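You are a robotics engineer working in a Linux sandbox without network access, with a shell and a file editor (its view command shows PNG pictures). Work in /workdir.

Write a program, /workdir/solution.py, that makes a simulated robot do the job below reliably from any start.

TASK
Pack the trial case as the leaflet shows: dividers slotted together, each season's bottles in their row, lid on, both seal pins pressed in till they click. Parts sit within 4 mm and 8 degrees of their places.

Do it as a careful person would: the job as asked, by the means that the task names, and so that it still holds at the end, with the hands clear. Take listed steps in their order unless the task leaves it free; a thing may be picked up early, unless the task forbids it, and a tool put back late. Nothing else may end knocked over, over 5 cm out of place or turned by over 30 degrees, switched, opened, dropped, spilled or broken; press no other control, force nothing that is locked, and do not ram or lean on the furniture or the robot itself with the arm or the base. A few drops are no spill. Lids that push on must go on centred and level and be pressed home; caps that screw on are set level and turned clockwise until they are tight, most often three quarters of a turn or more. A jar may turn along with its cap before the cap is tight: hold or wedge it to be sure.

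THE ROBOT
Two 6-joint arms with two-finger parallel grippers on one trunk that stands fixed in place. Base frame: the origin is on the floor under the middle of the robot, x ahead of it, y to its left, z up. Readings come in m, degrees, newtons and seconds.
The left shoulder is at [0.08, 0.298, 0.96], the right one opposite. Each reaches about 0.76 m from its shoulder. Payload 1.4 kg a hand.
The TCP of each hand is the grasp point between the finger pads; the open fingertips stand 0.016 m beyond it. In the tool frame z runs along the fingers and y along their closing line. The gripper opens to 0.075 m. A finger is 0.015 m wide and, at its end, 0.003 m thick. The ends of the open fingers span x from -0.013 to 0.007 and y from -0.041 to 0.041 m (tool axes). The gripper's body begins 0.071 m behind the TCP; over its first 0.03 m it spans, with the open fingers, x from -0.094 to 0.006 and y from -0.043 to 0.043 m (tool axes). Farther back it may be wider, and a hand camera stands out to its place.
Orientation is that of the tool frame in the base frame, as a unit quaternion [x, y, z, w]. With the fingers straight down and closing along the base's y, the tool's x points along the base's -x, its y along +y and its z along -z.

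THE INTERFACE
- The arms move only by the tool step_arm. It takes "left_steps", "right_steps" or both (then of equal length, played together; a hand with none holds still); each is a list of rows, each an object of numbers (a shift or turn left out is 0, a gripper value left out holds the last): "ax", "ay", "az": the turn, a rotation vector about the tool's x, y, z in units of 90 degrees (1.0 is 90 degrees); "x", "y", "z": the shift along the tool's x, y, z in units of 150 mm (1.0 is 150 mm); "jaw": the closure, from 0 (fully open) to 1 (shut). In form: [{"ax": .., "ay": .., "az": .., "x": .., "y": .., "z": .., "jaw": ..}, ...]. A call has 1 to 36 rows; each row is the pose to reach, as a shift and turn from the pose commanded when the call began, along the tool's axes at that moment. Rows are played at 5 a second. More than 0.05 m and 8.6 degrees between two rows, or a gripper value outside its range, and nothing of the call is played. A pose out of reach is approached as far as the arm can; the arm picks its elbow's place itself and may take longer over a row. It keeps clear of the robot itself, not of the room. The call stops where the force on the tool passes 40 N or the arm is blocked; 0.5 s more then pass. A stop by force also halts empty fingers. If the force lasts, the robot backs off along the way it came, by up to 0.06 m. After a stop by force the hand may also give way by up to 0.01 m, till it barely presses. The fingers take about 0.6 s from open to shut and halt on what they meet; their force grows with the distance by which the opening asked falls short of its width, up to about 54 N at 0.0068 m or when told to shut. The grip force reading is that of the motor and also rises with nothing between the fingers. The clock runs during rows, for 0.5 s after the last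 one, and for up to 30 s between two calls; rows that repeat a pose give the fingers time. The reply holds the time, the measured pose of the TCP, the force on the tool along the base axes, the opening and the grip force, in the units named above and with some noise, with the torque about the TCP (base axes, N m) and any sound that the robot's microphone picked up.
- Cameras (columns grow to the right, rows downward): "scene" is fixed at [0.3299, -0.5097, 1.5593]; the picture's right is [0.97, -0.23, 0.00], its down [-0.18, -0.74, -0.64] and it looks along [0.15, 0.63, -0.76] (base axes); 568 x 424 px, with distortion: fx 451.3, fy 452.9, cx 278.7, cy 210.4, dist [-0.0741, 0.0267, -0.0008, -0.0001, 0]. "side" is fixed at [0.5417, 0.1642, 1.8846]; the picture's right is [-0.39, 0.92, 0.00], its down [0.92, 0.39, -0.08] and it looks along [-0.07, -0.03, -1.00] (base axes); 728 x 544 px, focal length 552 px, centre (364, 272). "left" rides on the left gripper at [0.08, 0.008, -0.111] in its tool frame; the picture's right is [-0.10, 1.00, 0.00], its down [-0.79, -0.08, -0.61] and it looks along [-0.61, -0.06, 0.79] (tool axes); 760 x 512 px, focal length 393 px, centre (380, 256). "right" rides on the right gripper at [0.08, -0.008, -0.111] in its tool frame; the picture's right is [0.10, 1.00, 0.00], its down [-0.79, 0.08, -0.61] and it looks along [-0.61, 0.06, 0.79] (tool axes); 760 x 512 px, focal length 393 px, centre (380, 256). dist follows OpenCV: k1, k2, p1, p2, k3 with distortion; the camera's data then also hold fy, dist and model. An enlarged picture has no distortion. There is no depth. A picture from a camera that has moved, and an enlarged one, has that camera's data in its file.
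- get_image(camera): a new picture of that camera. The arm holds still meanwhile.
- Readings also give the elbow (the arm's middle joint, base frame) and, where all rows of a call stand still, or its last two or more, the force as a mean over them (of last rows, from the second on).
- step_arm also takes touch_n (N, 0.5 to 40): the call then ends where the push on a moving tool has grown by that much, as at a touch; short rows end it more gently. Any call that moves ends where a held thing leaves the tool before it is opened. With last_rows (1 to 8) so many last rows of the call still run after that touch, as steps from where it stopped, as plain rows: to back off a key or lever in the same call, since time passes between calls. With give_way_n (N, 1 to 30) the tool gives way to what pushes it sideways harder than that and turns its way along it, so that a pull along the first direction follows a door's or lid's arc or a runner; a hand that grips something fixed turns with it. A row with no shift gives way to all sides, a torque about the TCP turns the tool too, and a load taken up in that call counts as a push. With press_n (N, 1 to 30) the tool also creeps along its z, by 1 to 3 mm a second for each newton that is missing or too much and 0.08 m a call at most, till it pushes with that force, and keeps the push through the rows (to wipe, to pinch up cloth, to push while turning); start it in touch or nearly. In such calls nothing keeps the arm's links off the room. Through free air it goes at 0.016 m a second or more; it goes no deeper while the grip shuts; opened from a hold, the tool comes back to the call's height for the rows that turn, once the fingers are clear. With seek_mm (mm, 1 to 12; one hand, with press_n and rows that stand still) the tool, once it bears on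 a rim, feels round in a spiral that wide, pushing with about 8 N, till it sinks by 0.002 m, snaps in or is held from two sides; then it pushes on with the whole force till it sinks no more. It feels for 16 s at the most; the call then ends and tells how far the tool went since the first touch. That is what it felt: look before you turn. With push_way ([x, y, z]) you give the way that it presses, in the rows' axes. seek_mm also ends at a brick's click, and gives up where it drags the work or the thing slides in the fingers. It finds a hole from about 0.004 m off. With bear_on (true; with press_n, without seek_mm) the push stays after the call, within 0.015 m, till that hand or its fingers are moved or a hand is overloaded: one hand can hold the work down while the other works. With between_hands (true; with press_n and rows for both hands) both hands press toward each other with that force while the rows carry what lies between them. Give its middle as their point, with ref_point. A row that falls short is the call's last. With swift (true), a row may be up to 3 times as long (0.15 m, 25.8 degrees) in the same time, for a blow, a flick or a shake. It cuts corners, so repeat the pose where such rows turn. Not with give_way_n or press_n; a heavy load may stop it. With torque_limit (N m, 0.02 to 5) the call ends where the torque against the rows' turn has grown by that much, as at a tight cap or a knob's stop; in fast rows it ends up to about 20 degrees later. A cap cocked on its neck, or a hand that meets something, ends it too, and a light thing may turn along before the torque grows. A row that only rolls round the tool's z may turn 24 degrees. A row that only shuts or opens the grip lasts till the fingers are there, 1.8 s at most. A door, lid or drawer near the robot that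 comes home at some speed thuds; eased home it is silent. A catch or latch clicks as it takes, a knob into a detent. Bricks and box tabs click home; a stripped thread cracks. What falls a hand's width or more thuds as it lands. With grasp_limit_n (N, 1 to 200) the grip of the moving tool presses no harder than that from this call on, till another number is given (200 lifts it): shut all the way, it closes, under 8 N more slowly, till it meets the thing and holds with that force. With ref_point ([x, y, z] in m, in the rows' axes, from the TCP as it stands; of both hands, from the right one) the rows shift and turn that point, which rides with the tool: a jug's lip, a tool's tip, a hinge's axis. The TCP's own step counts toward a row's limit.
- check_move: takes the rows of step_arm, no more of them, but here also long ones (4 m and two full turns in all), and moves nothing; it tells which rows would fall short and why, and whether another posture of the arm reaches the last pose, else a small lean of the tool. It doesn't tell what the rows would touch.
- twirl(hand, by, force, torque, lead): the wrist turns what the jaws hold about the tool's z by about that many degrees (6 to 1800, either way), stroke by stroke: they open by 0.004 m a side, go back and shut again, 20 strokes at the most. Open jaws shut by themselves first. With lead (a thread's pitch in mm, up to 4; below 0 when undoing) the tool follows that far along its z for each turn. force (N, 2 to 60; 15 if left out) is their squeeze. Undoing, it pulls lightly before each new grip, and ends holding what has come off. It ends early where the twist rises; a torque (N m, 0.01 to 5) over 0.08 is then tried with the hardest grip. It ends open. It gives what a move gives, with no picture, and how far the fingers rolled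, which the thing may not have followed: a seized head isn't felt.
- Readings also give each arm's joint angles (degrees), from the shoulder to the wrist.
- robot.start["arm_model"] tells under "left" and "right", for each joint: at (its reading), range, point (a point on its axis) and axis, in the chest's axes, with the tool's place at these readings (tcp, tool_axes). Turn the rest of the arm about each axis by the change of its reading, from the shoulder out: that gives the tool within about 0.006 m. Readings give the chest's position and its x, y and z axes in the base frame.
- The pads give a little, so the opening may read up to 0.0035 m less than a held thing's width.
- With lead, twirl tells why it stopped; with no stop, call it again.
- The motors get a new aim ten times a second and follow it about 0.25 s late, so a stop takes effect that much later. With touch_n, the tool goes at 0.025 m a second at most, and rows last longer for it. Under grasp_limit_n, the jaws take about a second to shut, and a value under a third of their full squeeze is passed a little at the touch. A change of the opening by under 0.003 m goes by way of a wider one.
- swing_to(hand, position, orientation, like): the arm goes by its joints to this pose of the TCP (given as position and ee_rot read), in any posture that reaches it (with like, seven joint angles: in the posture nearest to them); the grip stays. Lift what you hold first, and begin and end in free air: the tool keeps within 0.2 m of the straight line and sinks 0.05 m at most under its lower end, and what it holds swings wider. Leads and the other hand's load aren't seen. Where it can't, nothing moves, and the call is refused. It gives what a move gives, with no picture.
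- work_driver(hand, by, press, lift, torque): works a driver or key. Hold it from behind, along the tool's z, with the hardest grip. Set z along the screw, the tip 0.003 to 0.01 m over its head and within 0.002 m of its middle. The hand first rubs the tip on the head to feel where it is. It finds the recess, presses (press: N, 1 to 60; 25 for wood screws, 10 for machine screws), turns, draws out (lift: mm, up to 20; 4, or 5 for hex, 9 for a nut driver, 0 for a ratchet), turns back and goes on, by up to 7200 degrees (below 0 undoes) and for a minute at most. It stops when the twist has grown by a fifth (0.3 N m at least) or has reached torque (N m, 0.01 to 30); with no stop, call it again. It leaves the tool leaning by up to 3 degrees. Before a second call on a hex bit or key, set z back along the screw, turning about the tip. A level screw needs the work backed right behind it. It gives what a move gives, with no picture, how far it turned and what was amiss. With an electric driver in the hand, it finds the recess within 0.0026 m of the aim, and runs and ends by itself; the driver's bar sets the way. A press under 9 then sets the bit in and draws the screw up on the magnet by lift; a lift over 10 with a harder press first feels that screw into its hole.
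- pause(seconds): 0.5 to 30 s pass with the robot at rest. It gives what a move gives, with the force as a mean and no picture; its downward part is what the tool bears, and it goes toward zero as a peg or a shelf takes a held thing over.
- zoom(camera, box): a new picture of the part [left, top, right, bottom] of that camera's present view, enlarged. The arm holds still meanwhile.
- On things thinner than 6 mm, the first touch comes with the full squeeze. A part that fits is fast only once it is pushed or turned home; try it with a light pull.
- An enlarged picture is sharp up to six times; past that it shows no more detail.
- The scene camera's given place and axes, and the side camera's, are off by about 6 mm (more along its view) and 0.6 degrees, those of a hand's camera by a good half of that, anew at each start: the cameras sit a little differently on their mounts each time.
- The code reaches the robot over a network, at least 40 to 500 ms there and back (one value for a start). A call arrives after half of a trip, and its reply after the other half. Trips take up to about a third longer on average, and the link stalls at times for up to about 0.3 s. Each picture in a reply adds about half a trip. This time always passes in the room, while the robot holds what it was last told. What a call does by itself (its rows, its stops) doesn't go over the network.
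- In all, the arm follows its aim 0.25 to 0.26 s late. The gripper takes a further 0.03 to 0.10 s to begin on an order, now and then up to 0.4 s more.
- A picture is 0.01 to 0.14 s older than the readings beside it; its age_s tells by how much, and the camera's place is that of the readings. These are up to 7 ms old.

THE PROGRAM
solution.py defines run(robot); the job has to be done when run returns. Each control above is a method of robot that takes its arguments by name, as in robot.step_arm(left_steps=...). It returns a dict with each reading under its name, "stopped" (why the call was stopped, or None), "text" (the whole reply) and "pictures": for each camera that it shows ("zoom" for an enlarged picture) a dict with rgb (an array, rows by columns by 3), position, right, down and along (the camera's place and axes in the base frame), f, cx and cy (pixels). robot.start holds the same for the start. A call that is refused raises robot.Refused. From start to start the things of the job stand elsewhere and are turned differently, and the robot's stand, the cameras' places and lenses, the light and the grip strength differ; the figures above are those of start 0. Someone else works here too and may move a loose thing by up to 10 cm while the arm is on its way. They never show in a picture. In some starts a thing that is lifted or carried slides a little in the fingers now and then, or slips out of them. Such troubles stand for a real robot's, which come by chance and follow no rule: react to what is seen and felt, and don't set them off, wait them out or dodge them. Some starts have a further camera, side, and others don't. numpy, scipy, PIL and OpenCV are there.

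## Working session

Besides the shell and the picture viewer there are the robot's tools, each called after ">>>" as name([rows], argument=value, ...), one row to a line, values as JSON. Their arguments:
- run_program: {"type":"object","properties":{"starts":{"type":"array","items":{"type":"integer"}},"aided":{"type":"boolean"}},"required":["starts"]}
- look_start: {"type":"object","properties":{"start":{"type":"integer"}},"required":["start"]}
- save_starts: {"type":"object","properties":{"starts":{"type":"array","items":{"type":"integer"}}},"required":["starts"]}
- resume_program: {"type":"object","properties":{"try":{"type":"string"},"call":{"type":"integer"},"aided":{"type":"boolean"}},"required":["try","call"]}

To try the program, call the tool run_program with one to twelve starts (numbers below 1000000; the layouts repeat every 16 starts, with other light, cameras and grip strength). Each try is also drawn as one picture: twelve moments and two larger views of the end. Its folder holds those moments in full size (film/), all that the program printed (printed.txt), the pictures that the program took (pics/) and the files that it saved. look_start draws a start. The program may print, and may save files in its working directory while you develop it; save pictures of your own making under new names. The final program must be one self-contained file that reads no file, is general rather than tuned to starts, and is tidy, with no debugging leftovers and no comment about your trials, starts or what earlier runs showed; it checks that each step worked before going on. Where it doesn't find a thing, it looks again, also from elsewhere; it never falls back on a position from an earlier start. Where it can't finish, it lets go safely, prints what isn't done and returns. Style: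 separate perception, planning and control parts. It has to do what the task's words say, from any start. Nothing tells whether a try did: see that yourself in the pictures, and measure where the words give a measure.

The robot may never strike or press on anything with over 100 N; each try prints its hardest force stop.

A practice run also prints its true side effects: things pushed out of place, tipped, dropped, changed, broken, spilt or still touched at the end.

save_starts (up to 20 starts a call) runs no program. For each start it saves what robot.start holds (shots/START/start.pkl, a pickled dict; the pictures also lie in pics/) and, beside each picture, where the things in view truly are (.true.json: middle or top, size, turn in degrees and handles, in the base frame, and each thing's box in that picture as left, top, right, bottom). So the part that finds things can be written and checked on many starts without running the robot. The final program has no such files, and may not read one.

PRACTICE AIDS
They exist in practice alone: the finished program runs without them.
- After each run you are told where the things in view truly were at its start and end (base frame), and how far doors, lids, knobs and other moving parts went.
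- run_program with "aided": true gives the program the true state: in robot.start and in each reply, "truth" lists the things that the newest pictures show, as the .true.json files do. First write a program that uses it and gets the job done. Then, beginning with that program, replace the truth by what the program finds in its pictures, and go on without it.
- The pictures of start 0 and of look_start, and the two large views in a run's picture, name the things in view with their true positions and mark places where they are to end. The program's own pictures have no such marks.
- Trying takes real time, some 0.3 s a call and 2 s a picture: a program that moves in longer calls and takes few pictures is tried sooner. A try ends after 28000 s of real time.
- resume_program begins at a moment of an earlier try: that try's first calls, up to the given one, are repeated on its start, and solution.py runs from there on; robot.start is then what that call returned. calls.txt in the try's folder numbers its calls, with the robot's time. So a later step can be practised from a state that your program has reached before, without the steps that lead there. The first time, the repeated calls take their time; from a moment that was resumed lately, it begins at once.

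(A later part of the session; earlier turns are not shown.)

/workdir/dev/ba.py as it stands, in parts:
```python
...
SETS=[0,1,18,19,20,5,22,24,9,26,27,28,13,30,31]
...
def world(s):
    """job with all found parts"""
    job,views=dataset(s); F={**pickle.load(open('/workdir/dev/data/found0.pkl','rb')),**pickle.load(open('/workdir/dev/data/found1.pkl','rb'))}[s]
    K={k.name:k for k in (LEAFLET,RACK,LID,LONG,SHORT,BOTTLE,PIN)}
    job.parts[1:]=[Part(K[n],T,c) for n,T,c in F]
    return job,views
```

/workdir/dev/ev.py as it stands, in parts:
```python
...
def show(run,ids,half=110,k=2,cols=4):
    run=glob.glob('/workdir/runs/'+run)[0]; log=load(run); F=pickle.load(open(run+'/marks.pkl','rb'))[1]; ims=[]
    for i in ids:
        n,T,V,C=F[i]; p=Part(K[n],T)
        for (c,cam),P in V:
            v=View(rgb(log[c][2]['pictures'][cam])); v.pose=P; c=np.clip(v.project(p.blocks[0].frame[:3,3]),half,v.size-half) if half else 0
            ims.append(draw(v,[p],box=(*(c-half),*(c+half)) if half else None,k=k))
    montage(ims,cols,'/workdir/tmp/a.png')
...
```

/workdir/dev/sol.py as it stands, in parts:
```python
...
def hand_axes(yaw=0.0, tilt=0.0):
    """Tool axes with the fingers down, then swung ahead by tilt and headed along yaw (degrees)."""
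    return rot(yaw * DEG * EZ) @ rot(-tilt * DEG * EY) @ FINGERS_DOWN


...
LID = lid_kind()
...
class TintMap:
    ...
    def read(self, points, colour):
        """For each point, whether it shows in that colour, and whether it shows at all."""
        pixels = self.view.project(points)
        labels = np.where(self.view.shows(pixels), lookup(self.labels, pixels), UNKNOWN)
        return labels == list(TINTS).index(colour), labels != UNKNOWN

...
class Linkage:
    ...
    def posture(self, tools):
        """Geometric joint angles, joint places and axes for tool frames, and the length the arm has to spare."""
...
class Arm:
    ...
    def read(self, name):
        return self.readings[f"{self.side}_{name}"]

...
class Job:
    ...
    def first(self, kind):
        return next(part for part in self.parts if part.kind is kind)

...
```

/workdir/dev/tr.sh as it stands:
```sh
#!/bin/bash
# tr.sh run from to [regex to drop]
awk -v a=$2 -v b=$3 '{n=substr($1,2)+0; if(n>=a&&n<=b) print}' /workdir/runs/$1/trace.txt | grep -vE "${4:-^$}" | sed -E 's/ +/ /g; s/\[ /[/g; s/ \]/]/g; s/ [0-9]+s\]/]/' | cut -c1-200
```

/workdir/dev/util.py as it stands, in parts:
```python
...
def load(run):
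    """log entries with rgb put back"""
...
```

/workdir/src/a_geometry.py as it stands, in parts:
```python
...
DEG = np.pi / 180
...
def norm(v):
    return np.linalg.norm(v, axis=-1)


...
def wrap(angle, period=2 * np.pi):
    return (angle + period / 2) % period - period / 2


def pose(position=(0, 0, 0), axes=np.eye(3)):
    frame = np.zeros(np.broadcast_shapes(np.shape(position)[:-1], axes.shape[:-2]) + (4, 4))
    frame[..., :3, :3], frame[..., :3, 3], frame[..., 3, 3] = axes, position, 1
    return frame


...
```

View /workdir/tmp/a.png

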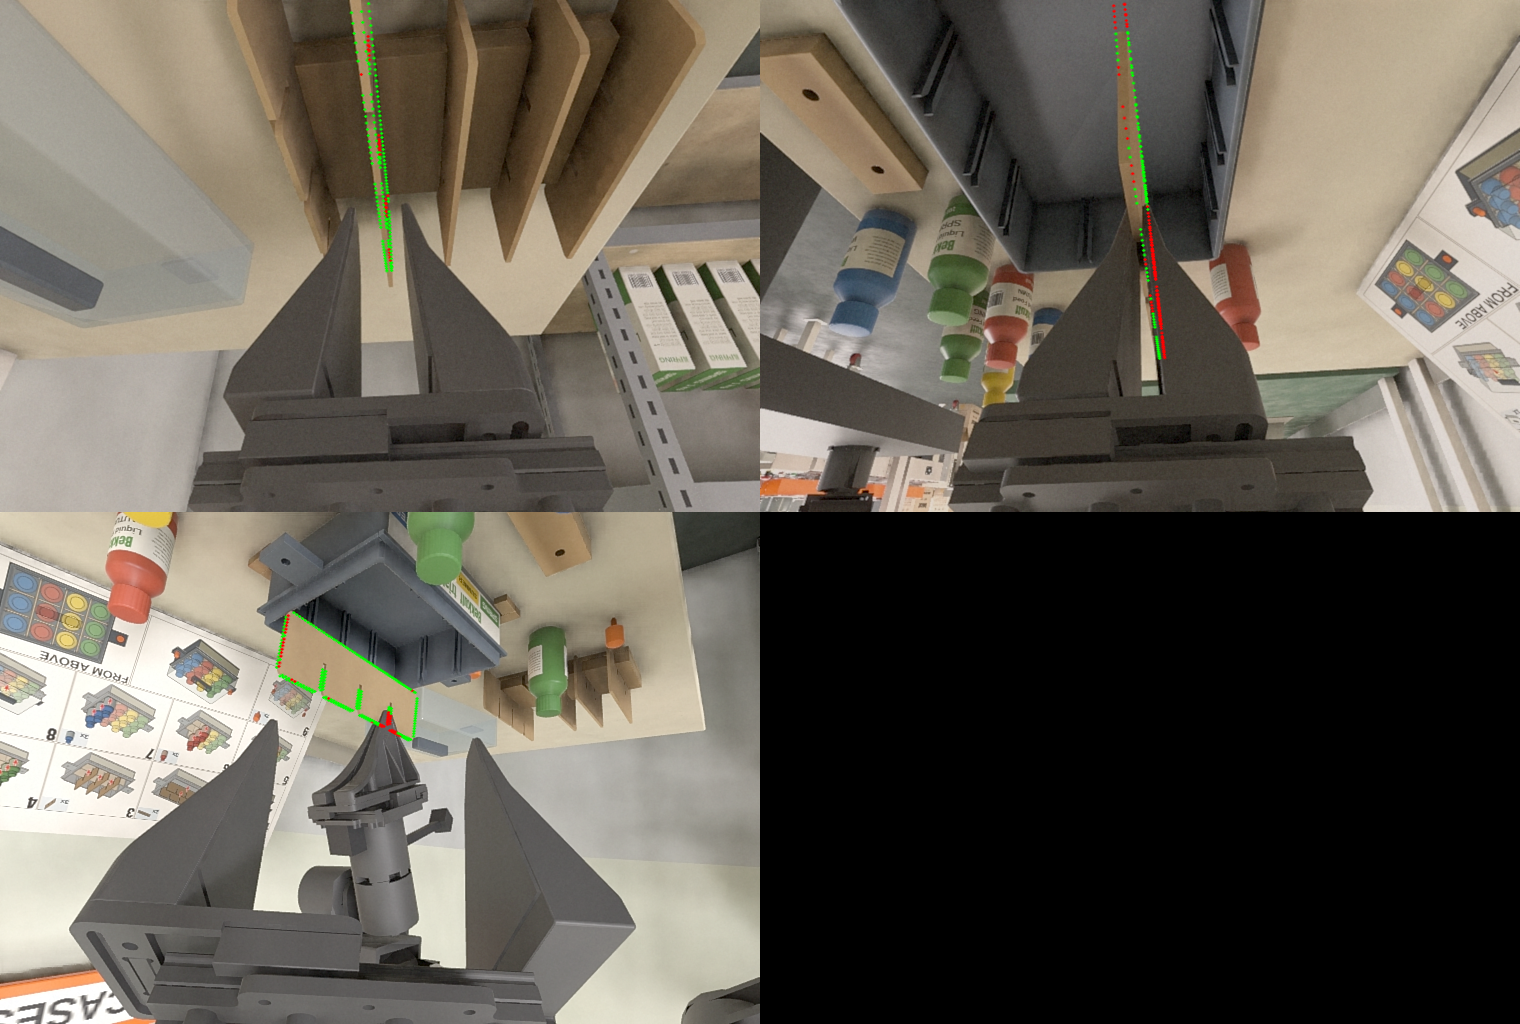

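```bash
cd /workdir && dev/tr.sh 013_start4 309 340 "go |cam "; echo; dev/tr.sh 013_start4 383 396 "go |cam "; echo; dev/tr.sh 013_start1 318 330 "go |cam "; cd dev; python3 - <<'E'
from ba import *
np.set_printoptions(precision=3,suppress=True,linewidth=220)
for run,a,b,h in (('013_start4',316,322,'left'),('013_start4',389,396,'right'),('013_start1',324,330,'left')):
    log=pickle.load(open(f'/workdir/runs/{run}/log.pkl','rb'))
    for i in range(a,b):
        n,k,d=log[i]
        if 'clock' in d:
            p=np.array(d[h+'_position']); q=min(d['truth'],key=lambda q:norm((np.array(q['centre'])-p)[:2]))
            print(run,i,list(k)[0][:5],len(list(k.values())[0]),d['clock'],p,d[h+'_width'],q['centre'],d.get('heard'))
E
```

```text
[311] fit 54 locate bottle [0.1 -0.7 1.6 0.2 0.3 0.] sup 0.72 n 53 at [-45. 25.4 5.2 0.7 0.4 -44.9]
[311] fit 55 locate bottle [-0.1 -0.5 1.8 1.3 -1.5 -0.] sup 0.94 n 74 at [-44.1 26.4 5.4 2.4 -1. -44.9]
[311] SIGHT place bottle [-43.9 26.7 4.9 1.8 -0.8 -44.9]
[311] MARK 11
[311] PICK bottle red left 0.48 [-142.6 -210.7 0.] h-60 t25 -> [46. -23. 4.2] h-60 t25 
[314] fit 56 locate bottle [3.7 -0.9 1.5 -0.2 -0. -0.] sup 0.86 n 116 at [-138.9 -211.8 1.5 -0.2 -0. -0.3]
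[314] SIGHT grasp bottle [-139. -211.7 1.5 -0.2 -0. -0.3]
[317] fingers 0.0 24.7 59.9
[319] STOP stopped in row 8 (left hand): the held thing left the tool; the commanded pose is now the measured one
[319] MISHAP the bottle left the fingers
[319] MARK 12
[339] outline lid [663.9 569.8 740.] [0. 0. 108.2] [0. 0. 0. 0. 0. -0.] sup 0.71 n 596
[339] colour red[22 -429 0] red[-131 -204 0] red[-60 -365 0] blue[192 -348 0] blue[-166 -126 0] blue[118 -84 0] orange[-118 144 0] orange[-122 77 0]
[339] MARK 13
[339] PICK bottle red left 0.48 [-131.2 -203.5 0.] h-60 t25 -> [46. -23. 4.2] h-60 t25 

[383] fingers 39.0 38.8 0.1
[386] fit 65 locate bottle [0.4 -0.6 1.4 -0.5 -0.4 -0.] sup 0.79 n 57 at [2.1 -22.7 4.3 -0.1 -0.7 -45.1]
[386] fit 66 locate bottle [0.2 -0. 1.9 1.6 -1.4 0.] sup 0.92 n 80 at [2.6 -20.9 4.9 2.3 -0.8 -45.1]
[386] SIGHT place bottle [2.6 -21. 4.3 1.5 -0.6 -45.1]
[386] MARK 15
[386] PICK bottle red right 1.03 [-60.4 -365.1 0.] h15 t30 -> [-46. -23. 4.2] h45 t30 
[388] fit 67 locate bottle [5.2 0.2 -2. 0.3 0. 0.] sup 0.82 n 107 at [-55.2 -364.8 -2. 0.3 0. -0.1]
[388] SIGHT grasp bottle [-55.3 -364.8 -1.8 0.3 0. -0.1]
[391] fingers 0.0 24.7 59.8
[392] MISHAP the bottle left the fingers
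[392] MARK 16
[393] STOP stopped in row 2 (right hand): the held thing left the tool; the commanded pose is now the measured one
[393] MISHAP the left arm stopped in row 2 (right hand): the held thing left the tool; the commanded pose is now the measured one
[393] MARK 17
[393] MARK 18
[393] PICK bottle red right 1.03 [-55.3 -364.8 -1.8] h15 t30 -> [-46. -23. 4.2] h45 t30 
[395] fit 68 locate bottle [-9.7 5.5 0.3 0.1 0.1 0.] sup 0.82 n 105 at [-65. -359.2 -1.6 0.4 0.1 -0.1]
[395] SIGHT grasp bottle [-64.9 -359.2 -1.5 0.4 0.1 -0.1]

[319] fit 41 locate bottle [-0.7 -0.1 1.5 -0.1 -1.8 0.] sup 0.80 n 82 at [2.7 68.2 4.6 1.4 -1.7 -90.1]
[319] fit 42 locate bottle [0. 0.2 0.7 0.6 0.2 0.] sup 0.85 n 79 at [2.1 68.9 3.8 0.4 0.4 -90.1]
[319] SIGHT place bottle [3.3 68.2 3.7 0.9 -1. -90.1]
[319] MARK 9
[319] PICK bottle green left 3.83 [14.1 -521.2 0.] h-60 t60 -> [-46. 69. 4.2] h-29 t60 
[322] fit 43 locate bottle [-0.6 -1.7 3.4 -0.5 0.2 -0.] sup 0.80 n 71 at [13.3 -523.3 3.4 -0.5 0.3 -1.5]
[322] SIGHT grasp bottle [13.4 -522.9 2.5 -0.5 0.2 -1.5]
[325] fingers 0.0 24.8 59.4
[327] STOP stopped in row 7 (left hand): the held thing left the tool; the commanded pose is now the measured one
[327] MISHAP the bottle left the fingers
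[327] MARK 10
013_start4 316 left_ 4 569.7 [ 0.297 -0.035  0.832] 0.0388 [0.288, -0.06, 0.789] None
013_start4 317 left_ 2 570.9 [ 0.297 -0.035  0.831] 0.0247 [0.289, -0.06, 0.789] None
013_start4 318 left_ 5 572.5 [ 0.295 -0.034  0.859] 0.0247 [0.288, -0.058, 0.816] None
013_start4 319 left_ 14 574.7 [0.369 0.011 0.961] 0.0 [0.3, -0.055, 0.789] None
013_start4 320 left_ 21 579.6 [0.179 0.502 0.996] 0.0 [0.385, 0.219, 0.793] None
013_start4 321 left_ 19 584.2 [0.236 0.238 0.963] 0.0061 [0.385, 0.219, 0.793] None
013_start4 389 right 4 708.8 [ 0.369 -0.213  0.87 ] 0.0388 [0.373, -0.216, 0.789] None
013_start4 390 right 4 710.2 [ 0.37  -0.212  0.844] 0.0388 [0.373, -0.216, 0.789] None
013_start4 391 right 2 711.4 [ 0.369 -0.212  0.844] 0.0247 [0.373, -0.215, 0.789] None
013_start4 392 right 5 713.0 [ 0.371 -0.213  0.875] 0.0 [0.363, -0.211, 0.789] None
013_start4 393 left_ 19 713.9 [ 0.37  -0.213  0.875] 0.0 [0.363, -0.211, 0.789] None
013_start4 394 right 7 716.4 [ 0.367 -0.214  0.89 ] 0.0391 [0.363, -0.211, 0.789] None
013_start1 324 left_ 4 553.5 [ 0.432 -0.273  0.849] 0.0387 [0.442, -0.272, 0.789] None
013_start1 325 left_ 2 554.7 [ 0.432 -0.274  0.85 ] 0.0248 [0.442, -0.272, 0.789] None
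013_start1 326 left_ 5 556.3 [ 0.432 -0.274  0.875] 0.0248 [0.442, -0.272, 0.813] None
013_start1 327 left_ 23 558.5 [ 0.406 -0.231  0.988] 0.0 [0.446, -0.269, 0.789] None
013_start1 328 left_ 28 564.8 [0.201 0.532 1.007] 0.0 [0.432, 0.318, 0.793] None
013_start1 329 left_ 19 569.3 [0.256 0.032 0.979] 0.006 [0.237, -0.001, 0.789] None
```

```bash
cd /workdir && dev/tr.sh 013_start4 490 630 "go |cam |MARK| fit " | cut -c1-150; echo; dev/tr.sh 013_start1 40 50 "go |cam |MARK| fit |outline" ; dev/tr.sh 013_start1 600 665 "go |cam |MARK| fit " | grep -E "PICK|colour"; echo;  grep -E "colour|PICK pin" runs/013_start6/trace.txt | sed -E 's/ +/ /g; s/(green|yellow|red|blue)\[[^]]*\] //g'
```

```text
[491] SIGHT grasp lid [211.2 417.4 -3.1 0.5 0. 108.5]
[495] fingers 0.0 17.5 59.6
[500] SIGHT place lid [-0.6 0.7 118.2 -0.3 3.5 -179.6]
[506] LOWER -0.54 push 3.24
[507] fingers 32.0 31.5 0.0
[510] SIGHT place lid [-0.4 -0.4 52.9 -0.3 -0.2 -179.7]
[510] PICK pin orange left 1.25 [-118. 143.9 0.] h30 t5 -> [-0. 122. 45.9] h90 t5 
[512] SIGHT grasp pin [-111.8 143.3 -1.5 -0. -0. -0.1]
[515] fingers 0.0 15.6 60.0
[520] SIGHT place pin [0.8 119.9 79.5 0.7 -0.1 -0.2]
[524] LOWER 2.59 push 7.37
[525] fingers 23.0 23.6 0.3
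[528] SIGHT place pin [-0.6 121.6 48.6 0.2 -0.2 -0.1]
[528] PICK pin orange left 1.77 [-0.6 121.6 48.6] h90 t0 -> [-0. 122. 45.9] h90 t0 
[530] SIGHT grasp pin [-0.6 121. 50.9 0.2 -0.2 -0.1]
[535] fingers 0.0 15.6 60.2
[536] press [-0.9 119. 85.4] 4.0 [-0.8 0. 2.6]
[537] press [-1. 120.3 85.1] 7.88 [-0.1 -0.2 6.8]
[538] SOUND snap
[538] press [-1. 120.6 81.1] 10.21 [-0.3 -0.6 9.3]
[539] press [-1. 119. 81.] 0.0 [-6.4 -1. -0.4]
[540] fingers 23.0 22.4 0.0
[542] SIGHT seal pin [-1. 120.8 46.8 0.4 -0.2 0.]
[542] PICK pin orange right 2.56 [-122.2 77.2 -0.] h75 t35 -> [0. -122.1 45.9] h60 t35 
[545] SIGHT grasp pin [-119.7 80.5 -1. 0.1 0.1 -0.2]
[550] fingers 0.0 15.6 60.6
[555] SIGHT place pin [-4.2 -122.9 73.8 -5.3 1.5 -29.9]
[562] LOWER 2.1 push 4.12
[563] fingers 23.0 22.4 0.0
[566] MISHAP the pin doesn't show where it should be
[587] colour orange[-72 -282 8]
[587] PICK pin orange left 8.17 [-72.2 -282.3 8.4] h-64 t40 -> [-152. 28.4 6.5] h90 t-50 ASIDE
[589] SIGHT grasp pin [-72.1 -279.5 12.9 -88. 55. 87.9]
[592] fingers 0.0 15.6 59.8
[597] SIGHT place pin [-148.8 22.4 40.6 -2.7 -0.7 0.2]
[602] LOWER 1.36 push 4.22
[603] fingers 23.0 23.6 0.6
[606] MISHAP the pin doesn't show where it should be
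[627] colour orange[-154 35 0]
[627] MISHAP there is no pin within reach

[610] PICK pin orange left 1.7 [125.1 -46.3 0.] h30 t10 -> [0. 122.1 45.9] h91 t10 
[629] PICK pin orange left 1.4 [0.9 123.5 48.6] h76 t-0 -> [0. 122.1 45.9] h76 t0 
[663] colour

[51 96s] colour orange[-133 110 0] orange[115 13 0]
[51 96s] PICK pin orange left 4.99 [114.7 13. 0. ] h0 t30 -> [-151.9 27.5 6.5] h-15 t30 ASIDE
[73 167s] colour orange[106 18 8]
[659 1048s] colour orange[-135 112 0]
[659 1048s] PICK pin orange left 1.34 [-135.1 111.6 0. ] h60 t5 -> [ 0. 122. 45.9] h91 t5 
[677 1078s] PICK pin orange left 1.76 [ 1.2 122.1 49.4] h90 t0 -> [ 0. 122. 45.9] h91 t0 
[710 1133s] colour
[729 1164s] colour
[748 1195s] colour
```

```bash
cd /workdir && dev/tr.sh 013_start4 543 566 "cam |MARK" | cut -c1-150;  dev/tr.sh 013_start6 51 53 "cam |MARK|outline"; grep colour runs/013_start1/trace.txt | sed -E 's/ +/ /g; s/(green|yellow|red|blue)\[[^]]*\] //g'; cd dev; python3 - <<'E'
from ev import *
import re
tr=open('/workdir/runs/013_start4/trace.txt').read()
ids=[int(m[2]) for m in re.finditer(r'\[(\d+) \d+s\] fit (\d+) locate pin',tr) if int(m[1])>=543]
print(ids); show('013_start4',ids,half=90,k=2,cols=4)
E
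```

```text
[545] fit 100 locate pin [2.6 3.3 -1. 0.1 0.2 -0.] sup 0.95 n 91 at [-119.7 80.5 -1. 0.1 0.2 -0.2]
[545] SIGHT grasp pin [-119.7 80.5 -1. 0.1 0.1 -0.2]
[546] go settle right miss [-1.3 -1.9 -1.3 -0.4 0.6 0.] lag [-6.1 -3.6 -3.7] F [-1.1 -2.7 -0.2] 
[547] go settle right miss [-0. 0.8 0.1 -0.1 -0.2 0.] lag [-6.1 -2.9 -3.5] F [-0.5 -1.3 0.6] 
[548] go settle right miss [0.7 0.8 2.4 0.2 -0.3 -0.] lag [-5.4 -2.2 -0.9] F [-0.6 -0.1 0.6] 
[549] go settle right miss [0.1 0.4 -0.8 0.2 0. -0.1] lag [-5.2 -1.9 -1.6] F [-0.9 -0.3 0.6] 
[550] fingers 0.0 15.6 60.6
[555] fit 101 locate pin [4.9 2.8 12.3 -0.5 1.8 0.1] sup 0.47 n 63 at [-7.4 -120.7 60.3 -1.8 1.6 -29.7]
[555] fit 102 locate pin [-4.4 -0.4 1.8 0.4 5.2 -0.2] sup 0.91 n 53 at [-4.2 -122.9 73.8 -5.3 1.5 -29.9]
[555] SIGHT place pin [-4.2 -122.9 73.8 -5.3 1.5 -29.9]
[556] go settle right miss [-0.6 0.2 -5.6 -0.7 0.6 0.2] lag [-5.6 -1.9 -8.7] F [1.6 1.4 0.1] 
[557] go settle right miss [0.5 0.3 0.1 0.5 -0.3 0.2] lag [-5.1 -1.8 -8.4] F [2.5 3.2 0.2] 
[558] go settle right miss [1.4 0.2 4. 0.3 -0.3 -0.2] lag [-3.7 -1.7 -4.2] F [1.4 1. 0.3] 
[559] go settle right miss [0.4 -0. 0.5 0.1 -0.1 -0.1] lag [-3.3 -1.8 -3.6] F [0.7 0.3 0.5] 
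[560] go lower right miss [1.7 1.5 9.8 0.3 -0.5 -0.1] lag [-1.7 -0.4 6.5] F [-3.2 -1.8 3.4] 
[561] go lower right miss [2. 2.7 11. 1.4 -0.5 0.1] lag [0.1 2.2 17.8] F [-4.5 -4.9 11.4] 
[562] go lower right miss [3.8 5.5 6.1 1.4 -0.7 0.2] lag [3.7 7.5 24.3] F [-3.3 -4.6 8.7] 
[562] LOWER 2.1 push 4.12
[563] fingers 23.0 22.4 0.0
[566] fit 103 locate pin [-1.4 -2.1 -1. -0.1 0.1 0.] sup 0.41 n 32 at [2.7 -118. 47.3 1.4 -0.2 -29.8]
[566] fit 104 locate pin [1.4 -0.9 -0.2 -0.1 -0. -0.] sup 0.12 n 72 at [5.5 -116.8 48.2 1.4 -0.3 -29.8]
[566] MISHAP the pin doesn't show where it should be
[51] fit 0 find_fixtures leaflet [9.2 0.4 0. 0. 0. 0.2] sup 0.57 n 450 at [227.2 -117.1 0. 0. 0. -3.2]
[51] colour green[-121 170 0] green[-94 -267 0] green[143 -476 0] yellow[-116 -349 0] yellow[138 -262 0] yellow[-44 -356 0] red[-164 -126 0] red[63 -181 0] red[-106 -417 0] blue[-172 -235 0] blue[21 -
[51] PICK pin orange left 4.99 [114.7 13. 0.] h0 t30 -> [-151.9 27.5 6.5] h-15 t30 ASIDE
[53] fit 1 locate pin [0. 0. 0. 0. 0. 0.] sup 0.00 n 0 at [114.7 13. 0. 0. 0. -0.4]
[53] MISHAP the pin doesn't show where it should be
[51 99s] colour orange[-146 84 0] orange[137 -40 0]
[347 596s] colour orange[130 -44 8] orange[125 -46 0]
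[663 1177s] colour
[682 1211s] colour
[701 1244s] colour
[100, 101, 102, 103, 104, 105, 106, 107, 108, 109]
```

View /workdir/tmp/a.png

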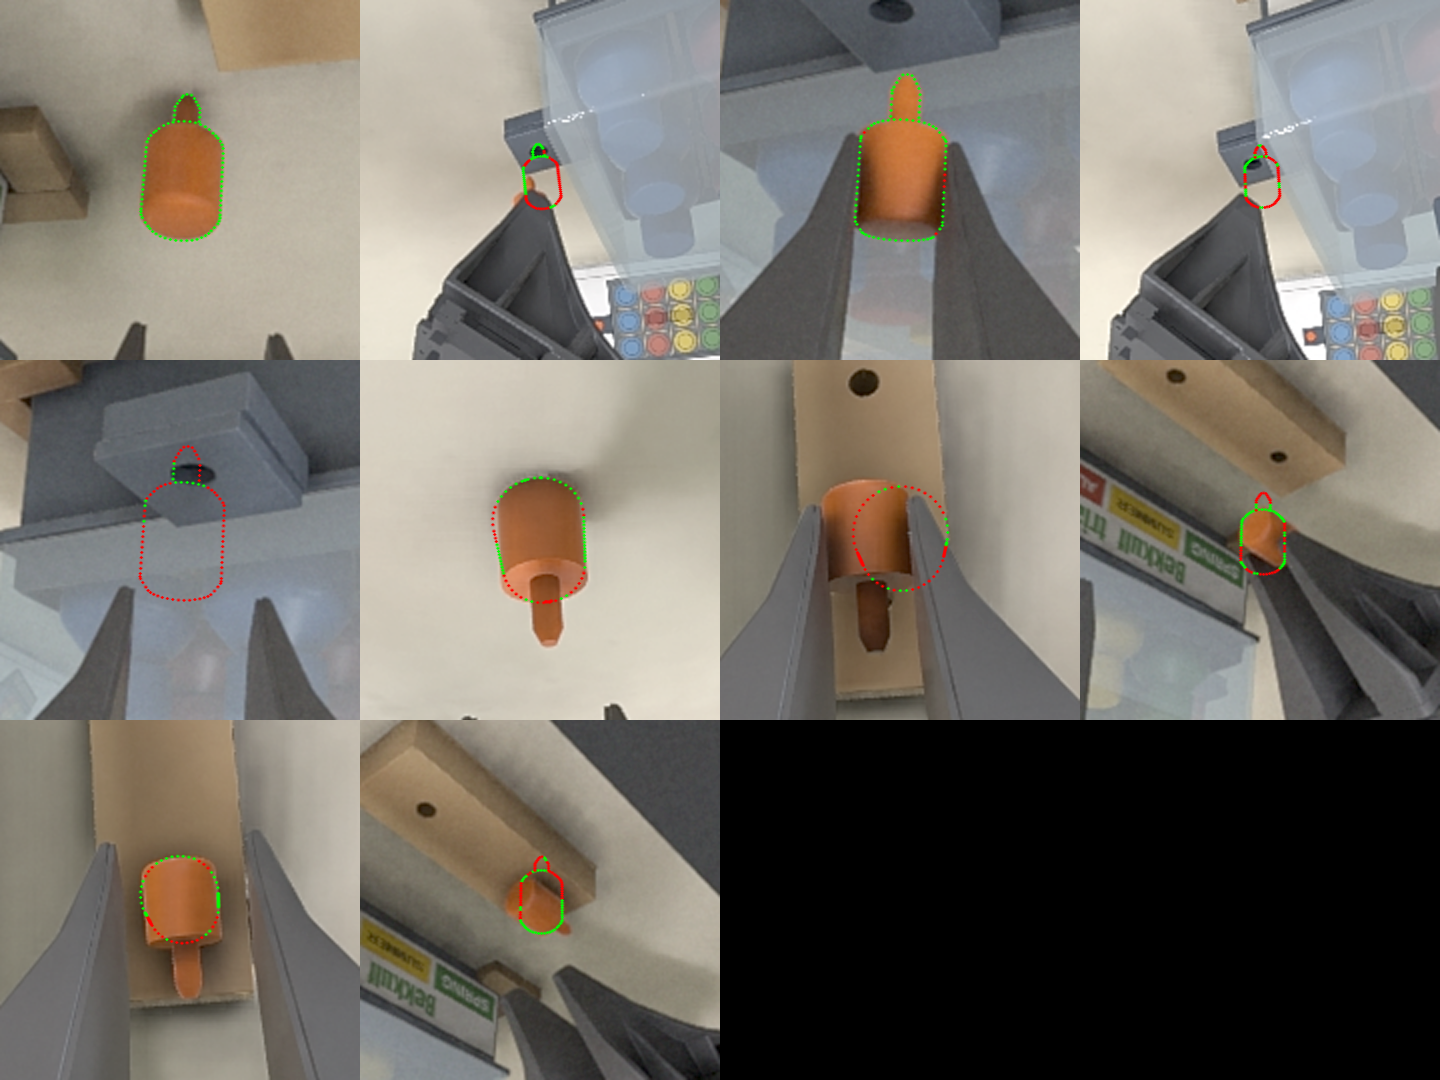

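```bash
cd /workdir/dev && cat > mv.py <<'E'
"""mv.py runglob: things that changed place while no hand was near (aided runs)"""
from ba import *
import sys
for run in sorted(glob.glob('/workdir/runs/'+sys.argv[1])):
    log=pickle.load(open(run+'/log.pkl','rb')); seen=None
    for i,(n,k,d) in enumerate(log):
        if 'clock' not in d or not d.get('truth'): continue
        H=np.array([d['left_position'],d['right_position']]); C=np.array([q['centre'] for q in d['truth']])
        if seen is not None:
            for q,c in zip(d['truth'],C):
                if norm(seen-c).min()>0.004 and min(norm(H-c).min(),norm(H0-c).min())>0.09: print(run[-11:],i,d['clock'],q['name'],c)
        seen=C if seen is None else np.unique(np.vstack([seen,C]),axis=0); H0=H
E
python3 mv.py '01[03]*' | head -20; grep -h "SIGHT place lid" ../runs/013*/trace.txt | sed -E 's/ +/ /g' | grep -v "11[0-9]\.[0-9]* "; for s in 0 2 8 1 6; do echo == $s; awk '/PICK lid/{f=1} f' ../runs/013_start$s/trace.txt | grep -E "PICK|LOWER|SOUND|SIGHT (place|seal) pin" | sed -E 's/ +/ /g; s/^[^]]*\]//'; done
```

```text
[604 1076s] SIGHT place lid [-176. -301.6 64.3 -0.2 1.8 179.5]
[616 1091s] SIGHT place lid [-175.4 -298.1 -0.1 0.2 0.4 179.8]
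[638 1130s] SIGHT place lid [ -0.1 -0.7 53.1 -0.2 0.2 -179.9]
[610 1077s] SIGHT place lid [ -0.8 -0.8 52.8 -0.5 -0.1 -179.8]
[533 1043s] SIGHT place lid [ 3.1 -1.3 53.6 0.1 0.4 179.9]
[510 896s] SIGHT place lid [ -0.4 -0.4 52.9 -0.3 -0.2 -179.7]
[638 1004s] SIGHT place lid [ -0.1 -0.1 52. -0.4 -0.2 -179.7]
[502 857s] SIGHT place lid [ -0.9 -0.3 52.4 -0.4 -0.2 -179.9]
== 0
 PICK lid None left 7.02 [166.1 322.8 0. ] h56 t65 -> [-177.3 -292.3 0. ] h-90 t65 ASIDE
 LOWER -0.41 push 1.58
 PICK lid None left 2.56 [-175.4 -298.1 -0.1] h-90 t35 -> [ 0. 0. 53.8] h-90 t35 
 LOWER -0.51 push 1.81
 PICK pin orange left 1.4 [-159.9 176.2 0. ] h15 t5 -> [ 0. 122.1 45.9] h90 t5 
 SIGHT place pin [ 1.9 121.1 79.4 0.1 0.3 -0.2]
 LOWER 2.41 push 4.99
 SIGHT place pin [ 0.5 121. 49. -0.2 -0.5 -0. ]
 PICK pin orange left 2.19 [ 0.5 121. 49. ] h90 t5 -> [ 0. 122.1 45.9] h90 t5 
 SOUND snap
 SIGHT seal pin [ 0.1 120.1 45. -0.1 0.4 0.3]
 PICK pin orange left 3.47 [ -2.3 166.1 0. ] h-15 t45 -> [ 0. -122.1 45.9] h30 t45 
 SIGHT place pin [ -3.3 -126.4 80.8 -3.6 1.3 -59.9]
 LOWER 2.4 push 4.71
 SIGHT place pin [ 0.2 -121.5 49.2 2. 1.3 -60.2]
 PICK pin orange right 3.38 [ 0.2 -121.5 49.2] h60 t42 -> [ 0. -122. 45.9] h60 t40 
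 SOUND snap
 SIGHT seal pin [ 0.4 -121.5 43.8 1.2 1.5 -30. ]
== 2
 PICK lid None left 5.95 [220.1 359.7 0. ] h45 t60 -> [ 0. 0. 53.8] h-91 t60 
 LOWER 5.78 push 4.94
 LOWER 6.67 push 2.78
 LOWER 5.26 push 5.91
 LOWER 5.82 push 3.65
 LOWER 6.22 push 3.41
 LOWER 5.96 push 3.6
 LOWER 2.25 push 3.96
 PICK pin orange left 1.35 [-138.8 78.9 0. ] h-90 t5 -> [ 0. 122.1 45.9] h89 t5 
 SIGHT place pin [ 1.2 118.9 78.2 0.2 -0.1 -0.1]
 LOWER 2.34 push 5.84
 SIGHT place pin [ 0.1 122.6 48.3 -0.2 -0.4 0. ]
 PICK pin orange left 1.73 [ 0.1 122.6 48.3] h74 t-0 -> [ 0. 122.1 45.9] h74 t0 
 SOUND snap
 SIGHT seal pin [ 0.3 120.3 45.4 0.1 -0.4 -14.9]
 PICK pin orange right 2.99 [-189.5 -0.2 0. ] h45 t30 -> [ 0. -122.1 45.9] h74 t30 
 SIGHT place pin [ 3.5 -122.6 81.7 -9.6 0.2 -15.1]
 LOWER 1.93 push 4.65
 SIGHT place pin [ -0.2 -123.7 49.7 2. 0.2 -15. ]
 PICK pin orange right 2.95 [ -0.2 -123.7 49.7] h74 t32 -> [ 0. -122.1 45.9] h74 t30 
 SOUND snap
 SIGHT seal pin [ -0.2 -122.3 45.1 1.8 0.7 -15.5]
== 8
 PICK lid None left 5.68 [170.3 367.6 0. ] h-10 t55 -> [ 0. 0. 53.8] h-90 t55 
 LOWER -0.85 push 2.03
 PICK pin orange left 1.09 [-105.8 169.1 0. ] h15 t5 -> [ -0. 122. 45.9] h90 t5 
 SIGHT place pin [ 0.7 121.6 84.8 1.2 -0.3 0.1]
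 LOWER 3.01 push 6.45
 SIGHT place pin [ 0.5 122. 49.7 0.2 -0.8 -0.1]
 PICK pin orange left 1.6 [ 0.5 122. 49.7] h90 t5 -> [ -0. 122. 45.9] h90 t5 
 SOUND snap
 SIGHT seal pin [ 0.5 120.7 46. 0.3 -0.1 0.1]
 PICK pin orange left 1.27 [-136. 121.3 0. ] h60 t10 -> [ 0. -122. 45.9] h-90 t10 
 SIGHT place pin [ 1. -119.5 82.7 0.9 -1.8 -179.9]
 LOWER 2.66 push 5.05
 SIGHT place pin [ 0.7 -122.3 49.7 0.9 0.3 -179.8]
 PICK pin orange left 1.93 [ 0.7 -122.3 49.7] h-90 t5 -> [ 0. -122. 45.9] h-90 t5 
 SOUND snap
 SIGHT seal pin [ 0.3 -120.6 46.3 -0.3 -0.9 179.8]
== 1
 PICK lid None left 3.21 [193.2 406.9 0. ] h45 t45 -> [ 0. 0. 53.8] h-89 t45 
 LOWER -0.98 push 2.39
 PICK pin orange left 1.7 [125.1 -46.3 0. ] h30 t10 -> [ 0. 122.1 45.9] h91 t10 
 SIGHT place pin [ -0.9 127. 74.5 2. 0.2 -0.1]
 LOWER 1.34 push 6.02
 SIGHT place pin [ 0.9 123.5 48.6 -0.1 -0.4 -0.2]
 PICK pin orange left 1.4 [ 0.9 123.5 48.6] h76 t-0 -> [ 0. 122.1 45.9] h76 t0 
 SOUND snap
 SIGHT seal pin [ -0.3 122.7 46. -0.4 -0.4 -15.1]
== 6
 PICK lid None left 4.98 [165.5 352.3 0. ] h-20 t55 -> [ 0. -0. 53.8] h-89 t55 
 LOWER -1.37 push 1.48
 PICK pin orange left 1.34 [-135.1 111.6 0. ] h60 t5 -> [ 0. 122. 45.9] h91 t5 
 SIGHT place pin [ 1.8 120.6 80. -0.1 -0. -0.1]
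 LOWER 1.36 push 3.36
 SIGHT place pin [ 1.2 122.1 49.4 0. -0.2 -0. ]
 PICK pin orange left 1.76 [ 1.2 122.1 49.4] h90 t0 -> [ 0. 122. 45.9] h91 t0 
 SOUND snap
 SIGHT seal pin [ 0.8 119.8 47.2 0.1 0.2 -0. ]
```

```bash
cd /workdir/dev && python3 - <<'E'
import re,glob,numpy as np
np.set_printoptions(precision=1,suppress=True,linewidth=220)
num=lambda s:np.array(s.split(),float)
R=[]
for f in sorted(glob.glob('../runs/013*/trace.txt')):
    seq=[];last=None
    for l in open(f):
        m=re.search(r'PICK (\w+).*-> .* t(\S+)',l)
        if m: kind,t=m[1],float(m[2])
        m=re.search(r'go (\w+) \w+ miss \[(.*)\] lag \[(.*)\] F \[(.*)\]',l)
        if m:
            v=np.r_[num(m[2])[:3],num(m[3]),num(m[4])]
            if m[1]=='lower': seq.append(v)
            else: last=v; seq=[]
        m=re.search(r'LOWER (\S+)',l)
        if m and seq: R.append((kind,t,float(m[1]),last,np.array(seq))); seq=[]
for lo,hi in ((-60,20),(21,39),(40,80)):
    A=np.array([s[i,6:]-l[6:] for k,t,h,l,s in R if k=='bottle' and h<2 and lo<=t<=hi and len(s)>3 for i in (0,1,2)])
    B=np.array([s[i,6:] for k,t,h,l,s in R if k=='bottle' and h<2 and lo<=t<=hi and len(s)>3 for i in (0,1,2)])
    E=np.array([s[-1,6:] for k,t,h,l,s in R if k=='bottle' and h<2 and lo<=t<=hi and len(s)>3])
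    print(lo,hi,len(A),'dFz',np.percentile(A[:,2],[1,10,50,90,99]),'Fz',np.percentile(B[:,2],[1,10,50,90,99]),'|Fxy|',np.percentile(np.hypot(*B[:,:2].T),[50,90,99]),'end Fz',np.percentile(E[:,2],[1,10,50,90,99]))
for kind in ('long','short','bottle','lid','pin'):
    print(kind,sum(k==kind and h<4 for k,t,h,l,s in R),[(int(t),round(h),round(s[-1,8])) for k,t,h,l,s in R if k==kind and h>=4][:40])
E
cd ..; dev/tr.sh 013_start4 389 398 "cam |MARK|fit|MISH|STOP|SIGHT|PICK"; cd dev; python3 - <<'E'
from ba import *
np.set_printoptions(precision=3,suppress=True,linewidth=220)
for s in SETS:
    job,_=world(s); lid=job.first(LID); f=job.arms[0].linkage.foot; d=(lid.frame[:3,3]-f)[:2]
    az=np.degrees(np.arctan2(d[1],d[0])); hy=np.degrees(np.arctan2(lid.frame[1,1],lid.frame[0,1]))
    print(s%16,f'd {norm(d):.3f} az {az:.0f} handle-radial {wrap(hy-az,180):.0f}',end=' | ')
L=job.arms[0].linkage; print(L.lengths,L.shoulder,L.crossing,L.limits.T/DEG)
for t in (50,60,65,70,75,80,90):
    print(t,[round(max(r for r in np.arange(.4,.9,.002) if L.posture(pose(L.foot*[1,1,0]+[r,0,.81],hand_axes(h,t)))[3]>.004),3) for h in (0,15,30,45,60)])
E
```

```text
-60 20 24 dFz [-1.7 -1.4  0.3  1.9  2. ] Fz [-2.  -1.8 -0.9 -0.3  0.1] |Fxy| [0.9 5.7 7.7] end Fz [0.6 0.8 2.  2.9 3.2]
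21 39 81 dFz [-1.6 -0.8  0.5  1.4  3.9] Fz [-1.5 -1.2 -0.6  0.2  0.8] |Fxy| [0.7 1.9 8.2] end Fz [-0.2  0.3  1.5  2.9  3.8]
40 80 114 dFz [-2.1 -0.7  0.5  1.6  2.7] Fz [-2.6 -1.5 -0.6  0.2  1.4] |Fxy| [ 0.9  4.3 10. ] end Fz [-0.3 -0.1  1.3  3.1  3.8]
long 15 [(20, 23, 6), (20, 11, 7), (20, 11, 7), (20, 11, 7), (20, 11, 11), (20, 11, 6), (20, 11, 10), (20, 11, 10), (20, 11, 6), (20, 11, 10), (20, 11, 8), (20, 11, 9), (10, 27, 11), (10, 25, 11), (10, 23, 12), (10, 22, 14), (10, 21, 12), (10, 19, 12), (10, 17, 12), (10, 16, 13), (10, 15, 14), (10, 16, 13), (10, 17, 13), (10, 13, 11), (15, 47, 7), (15, 23, 10), (15, 23, 7), (15, 22, 11), (15, 20, 7), (15, 19, 8), (15, 19, 8), (15, 18, 7), (15, 17, 9), (15, 15, 7), (15, 14, 6), (15, 12, 8), (15, 16, 12), (15, 15, 10), (15, 14, 9), (15, 15, 10)]
short 18 [(20, 57, 8), (20, 59, 6)]
bottle 73 []
lid 7 [(60, 6, 4), (60, 7, 0), (60, 5, 5), (60, 6, 1), (60, 6, 2), (60, 6, 2)]
pin 11 []
[389] go settle right miss [-0.8 -0.6 0.3 -0. -0.1 -0.1] lag [-0.3 -0.8 1.5] F [0.1 1.2 2.5] 
[390] go settle right miss [0.4 0.2 -1.4 -0.1 -0.1 -0.] lag [0. -0.6 0.2] F [0.2 1. -0.3] 
[391] fingers 0.0 24.7 59.8
[396] go settle right miss [0.6 -0.2 0.1 0.1 0.1 0.2] lag [-2.2 -1.2 -1.6] F [1.2 -1.4 0.6] 
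[397] go settle right miss [-0.9 -0.7 0. 0.1 0.1 0.1] lag [-3.1 -1.9 -1.6] F [-0.1 -0.3 0.7] 
[398] fingers 0.0 24.7 60.3
0 d 0.679 az 19 handle-radial 80 | 1 d 0.660 az 34 handle-radial 10 | 2 d 0.682 az 17 handle-radial 73 | 3 d 0.638 az 15 handle-radial 1 | 4 d 0.663 az 24 handle-radial -6 | 5 d 0.707 az 16 handle-radial 28 | 6 d 0.639 az 13 handle-radial -79 | 8 d 0.654 az 25 handle-radial -80 | 9 d 0.733 az 17 handle-radial -20 | 10 d 0.702 az 20 handle-radial -67 | 11 d 0.658 az 18 handle-radial 46 | 12 d 0.613 az 14 handle-radial 23 | 13 d 0.718 az 7 handle-radial 17 | 14 d 0.751 az 20 handle-radial -88 | 15 d 0.755 az 16 handle-radial -21 | (np.float64(0.2640324791478201), np.float64(0.25222870607132725), np.float64(0.07407379649020455)) [0.02 0.96] [-0.044 -0.    -0.166] [[-148.  -88.    2.  -88.    2. -118.]
 [ 173.  118.  175.   88.  178.  118.]]
50 [np.float64(0.686), np.float64(0.68), np.float64(0.664), np.float64(0.638), np.float64(0.6)]
60 [np.float64(0.718), np.float64(0.712), np.float64(0.694), np.float64(0.664), np.float64(0.618)]
65 [np.float64(0.73), np.float64(0.724), np.float64(0.706), np.float64(0.676), np.float64(0.628)]
70 [np.float64(0.742), np.float64(0.736), np.float64(0.716), np.float64(0.686), np.float64(0.636)]
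75 [np.float64(0.75), np.float64(0.744), np.float64(0.724), np.float64(0.694), np.float64(0.646)]
80 [np.float64(0.756), np.float64(0.75), np.float64(0.73), np.float64(0.7), np.float64(0.656)]
90 [np.float64(0.76), np.float64(0.754), np.float64(0.732), np.float64(0.7), np.float64(0.66)]
```

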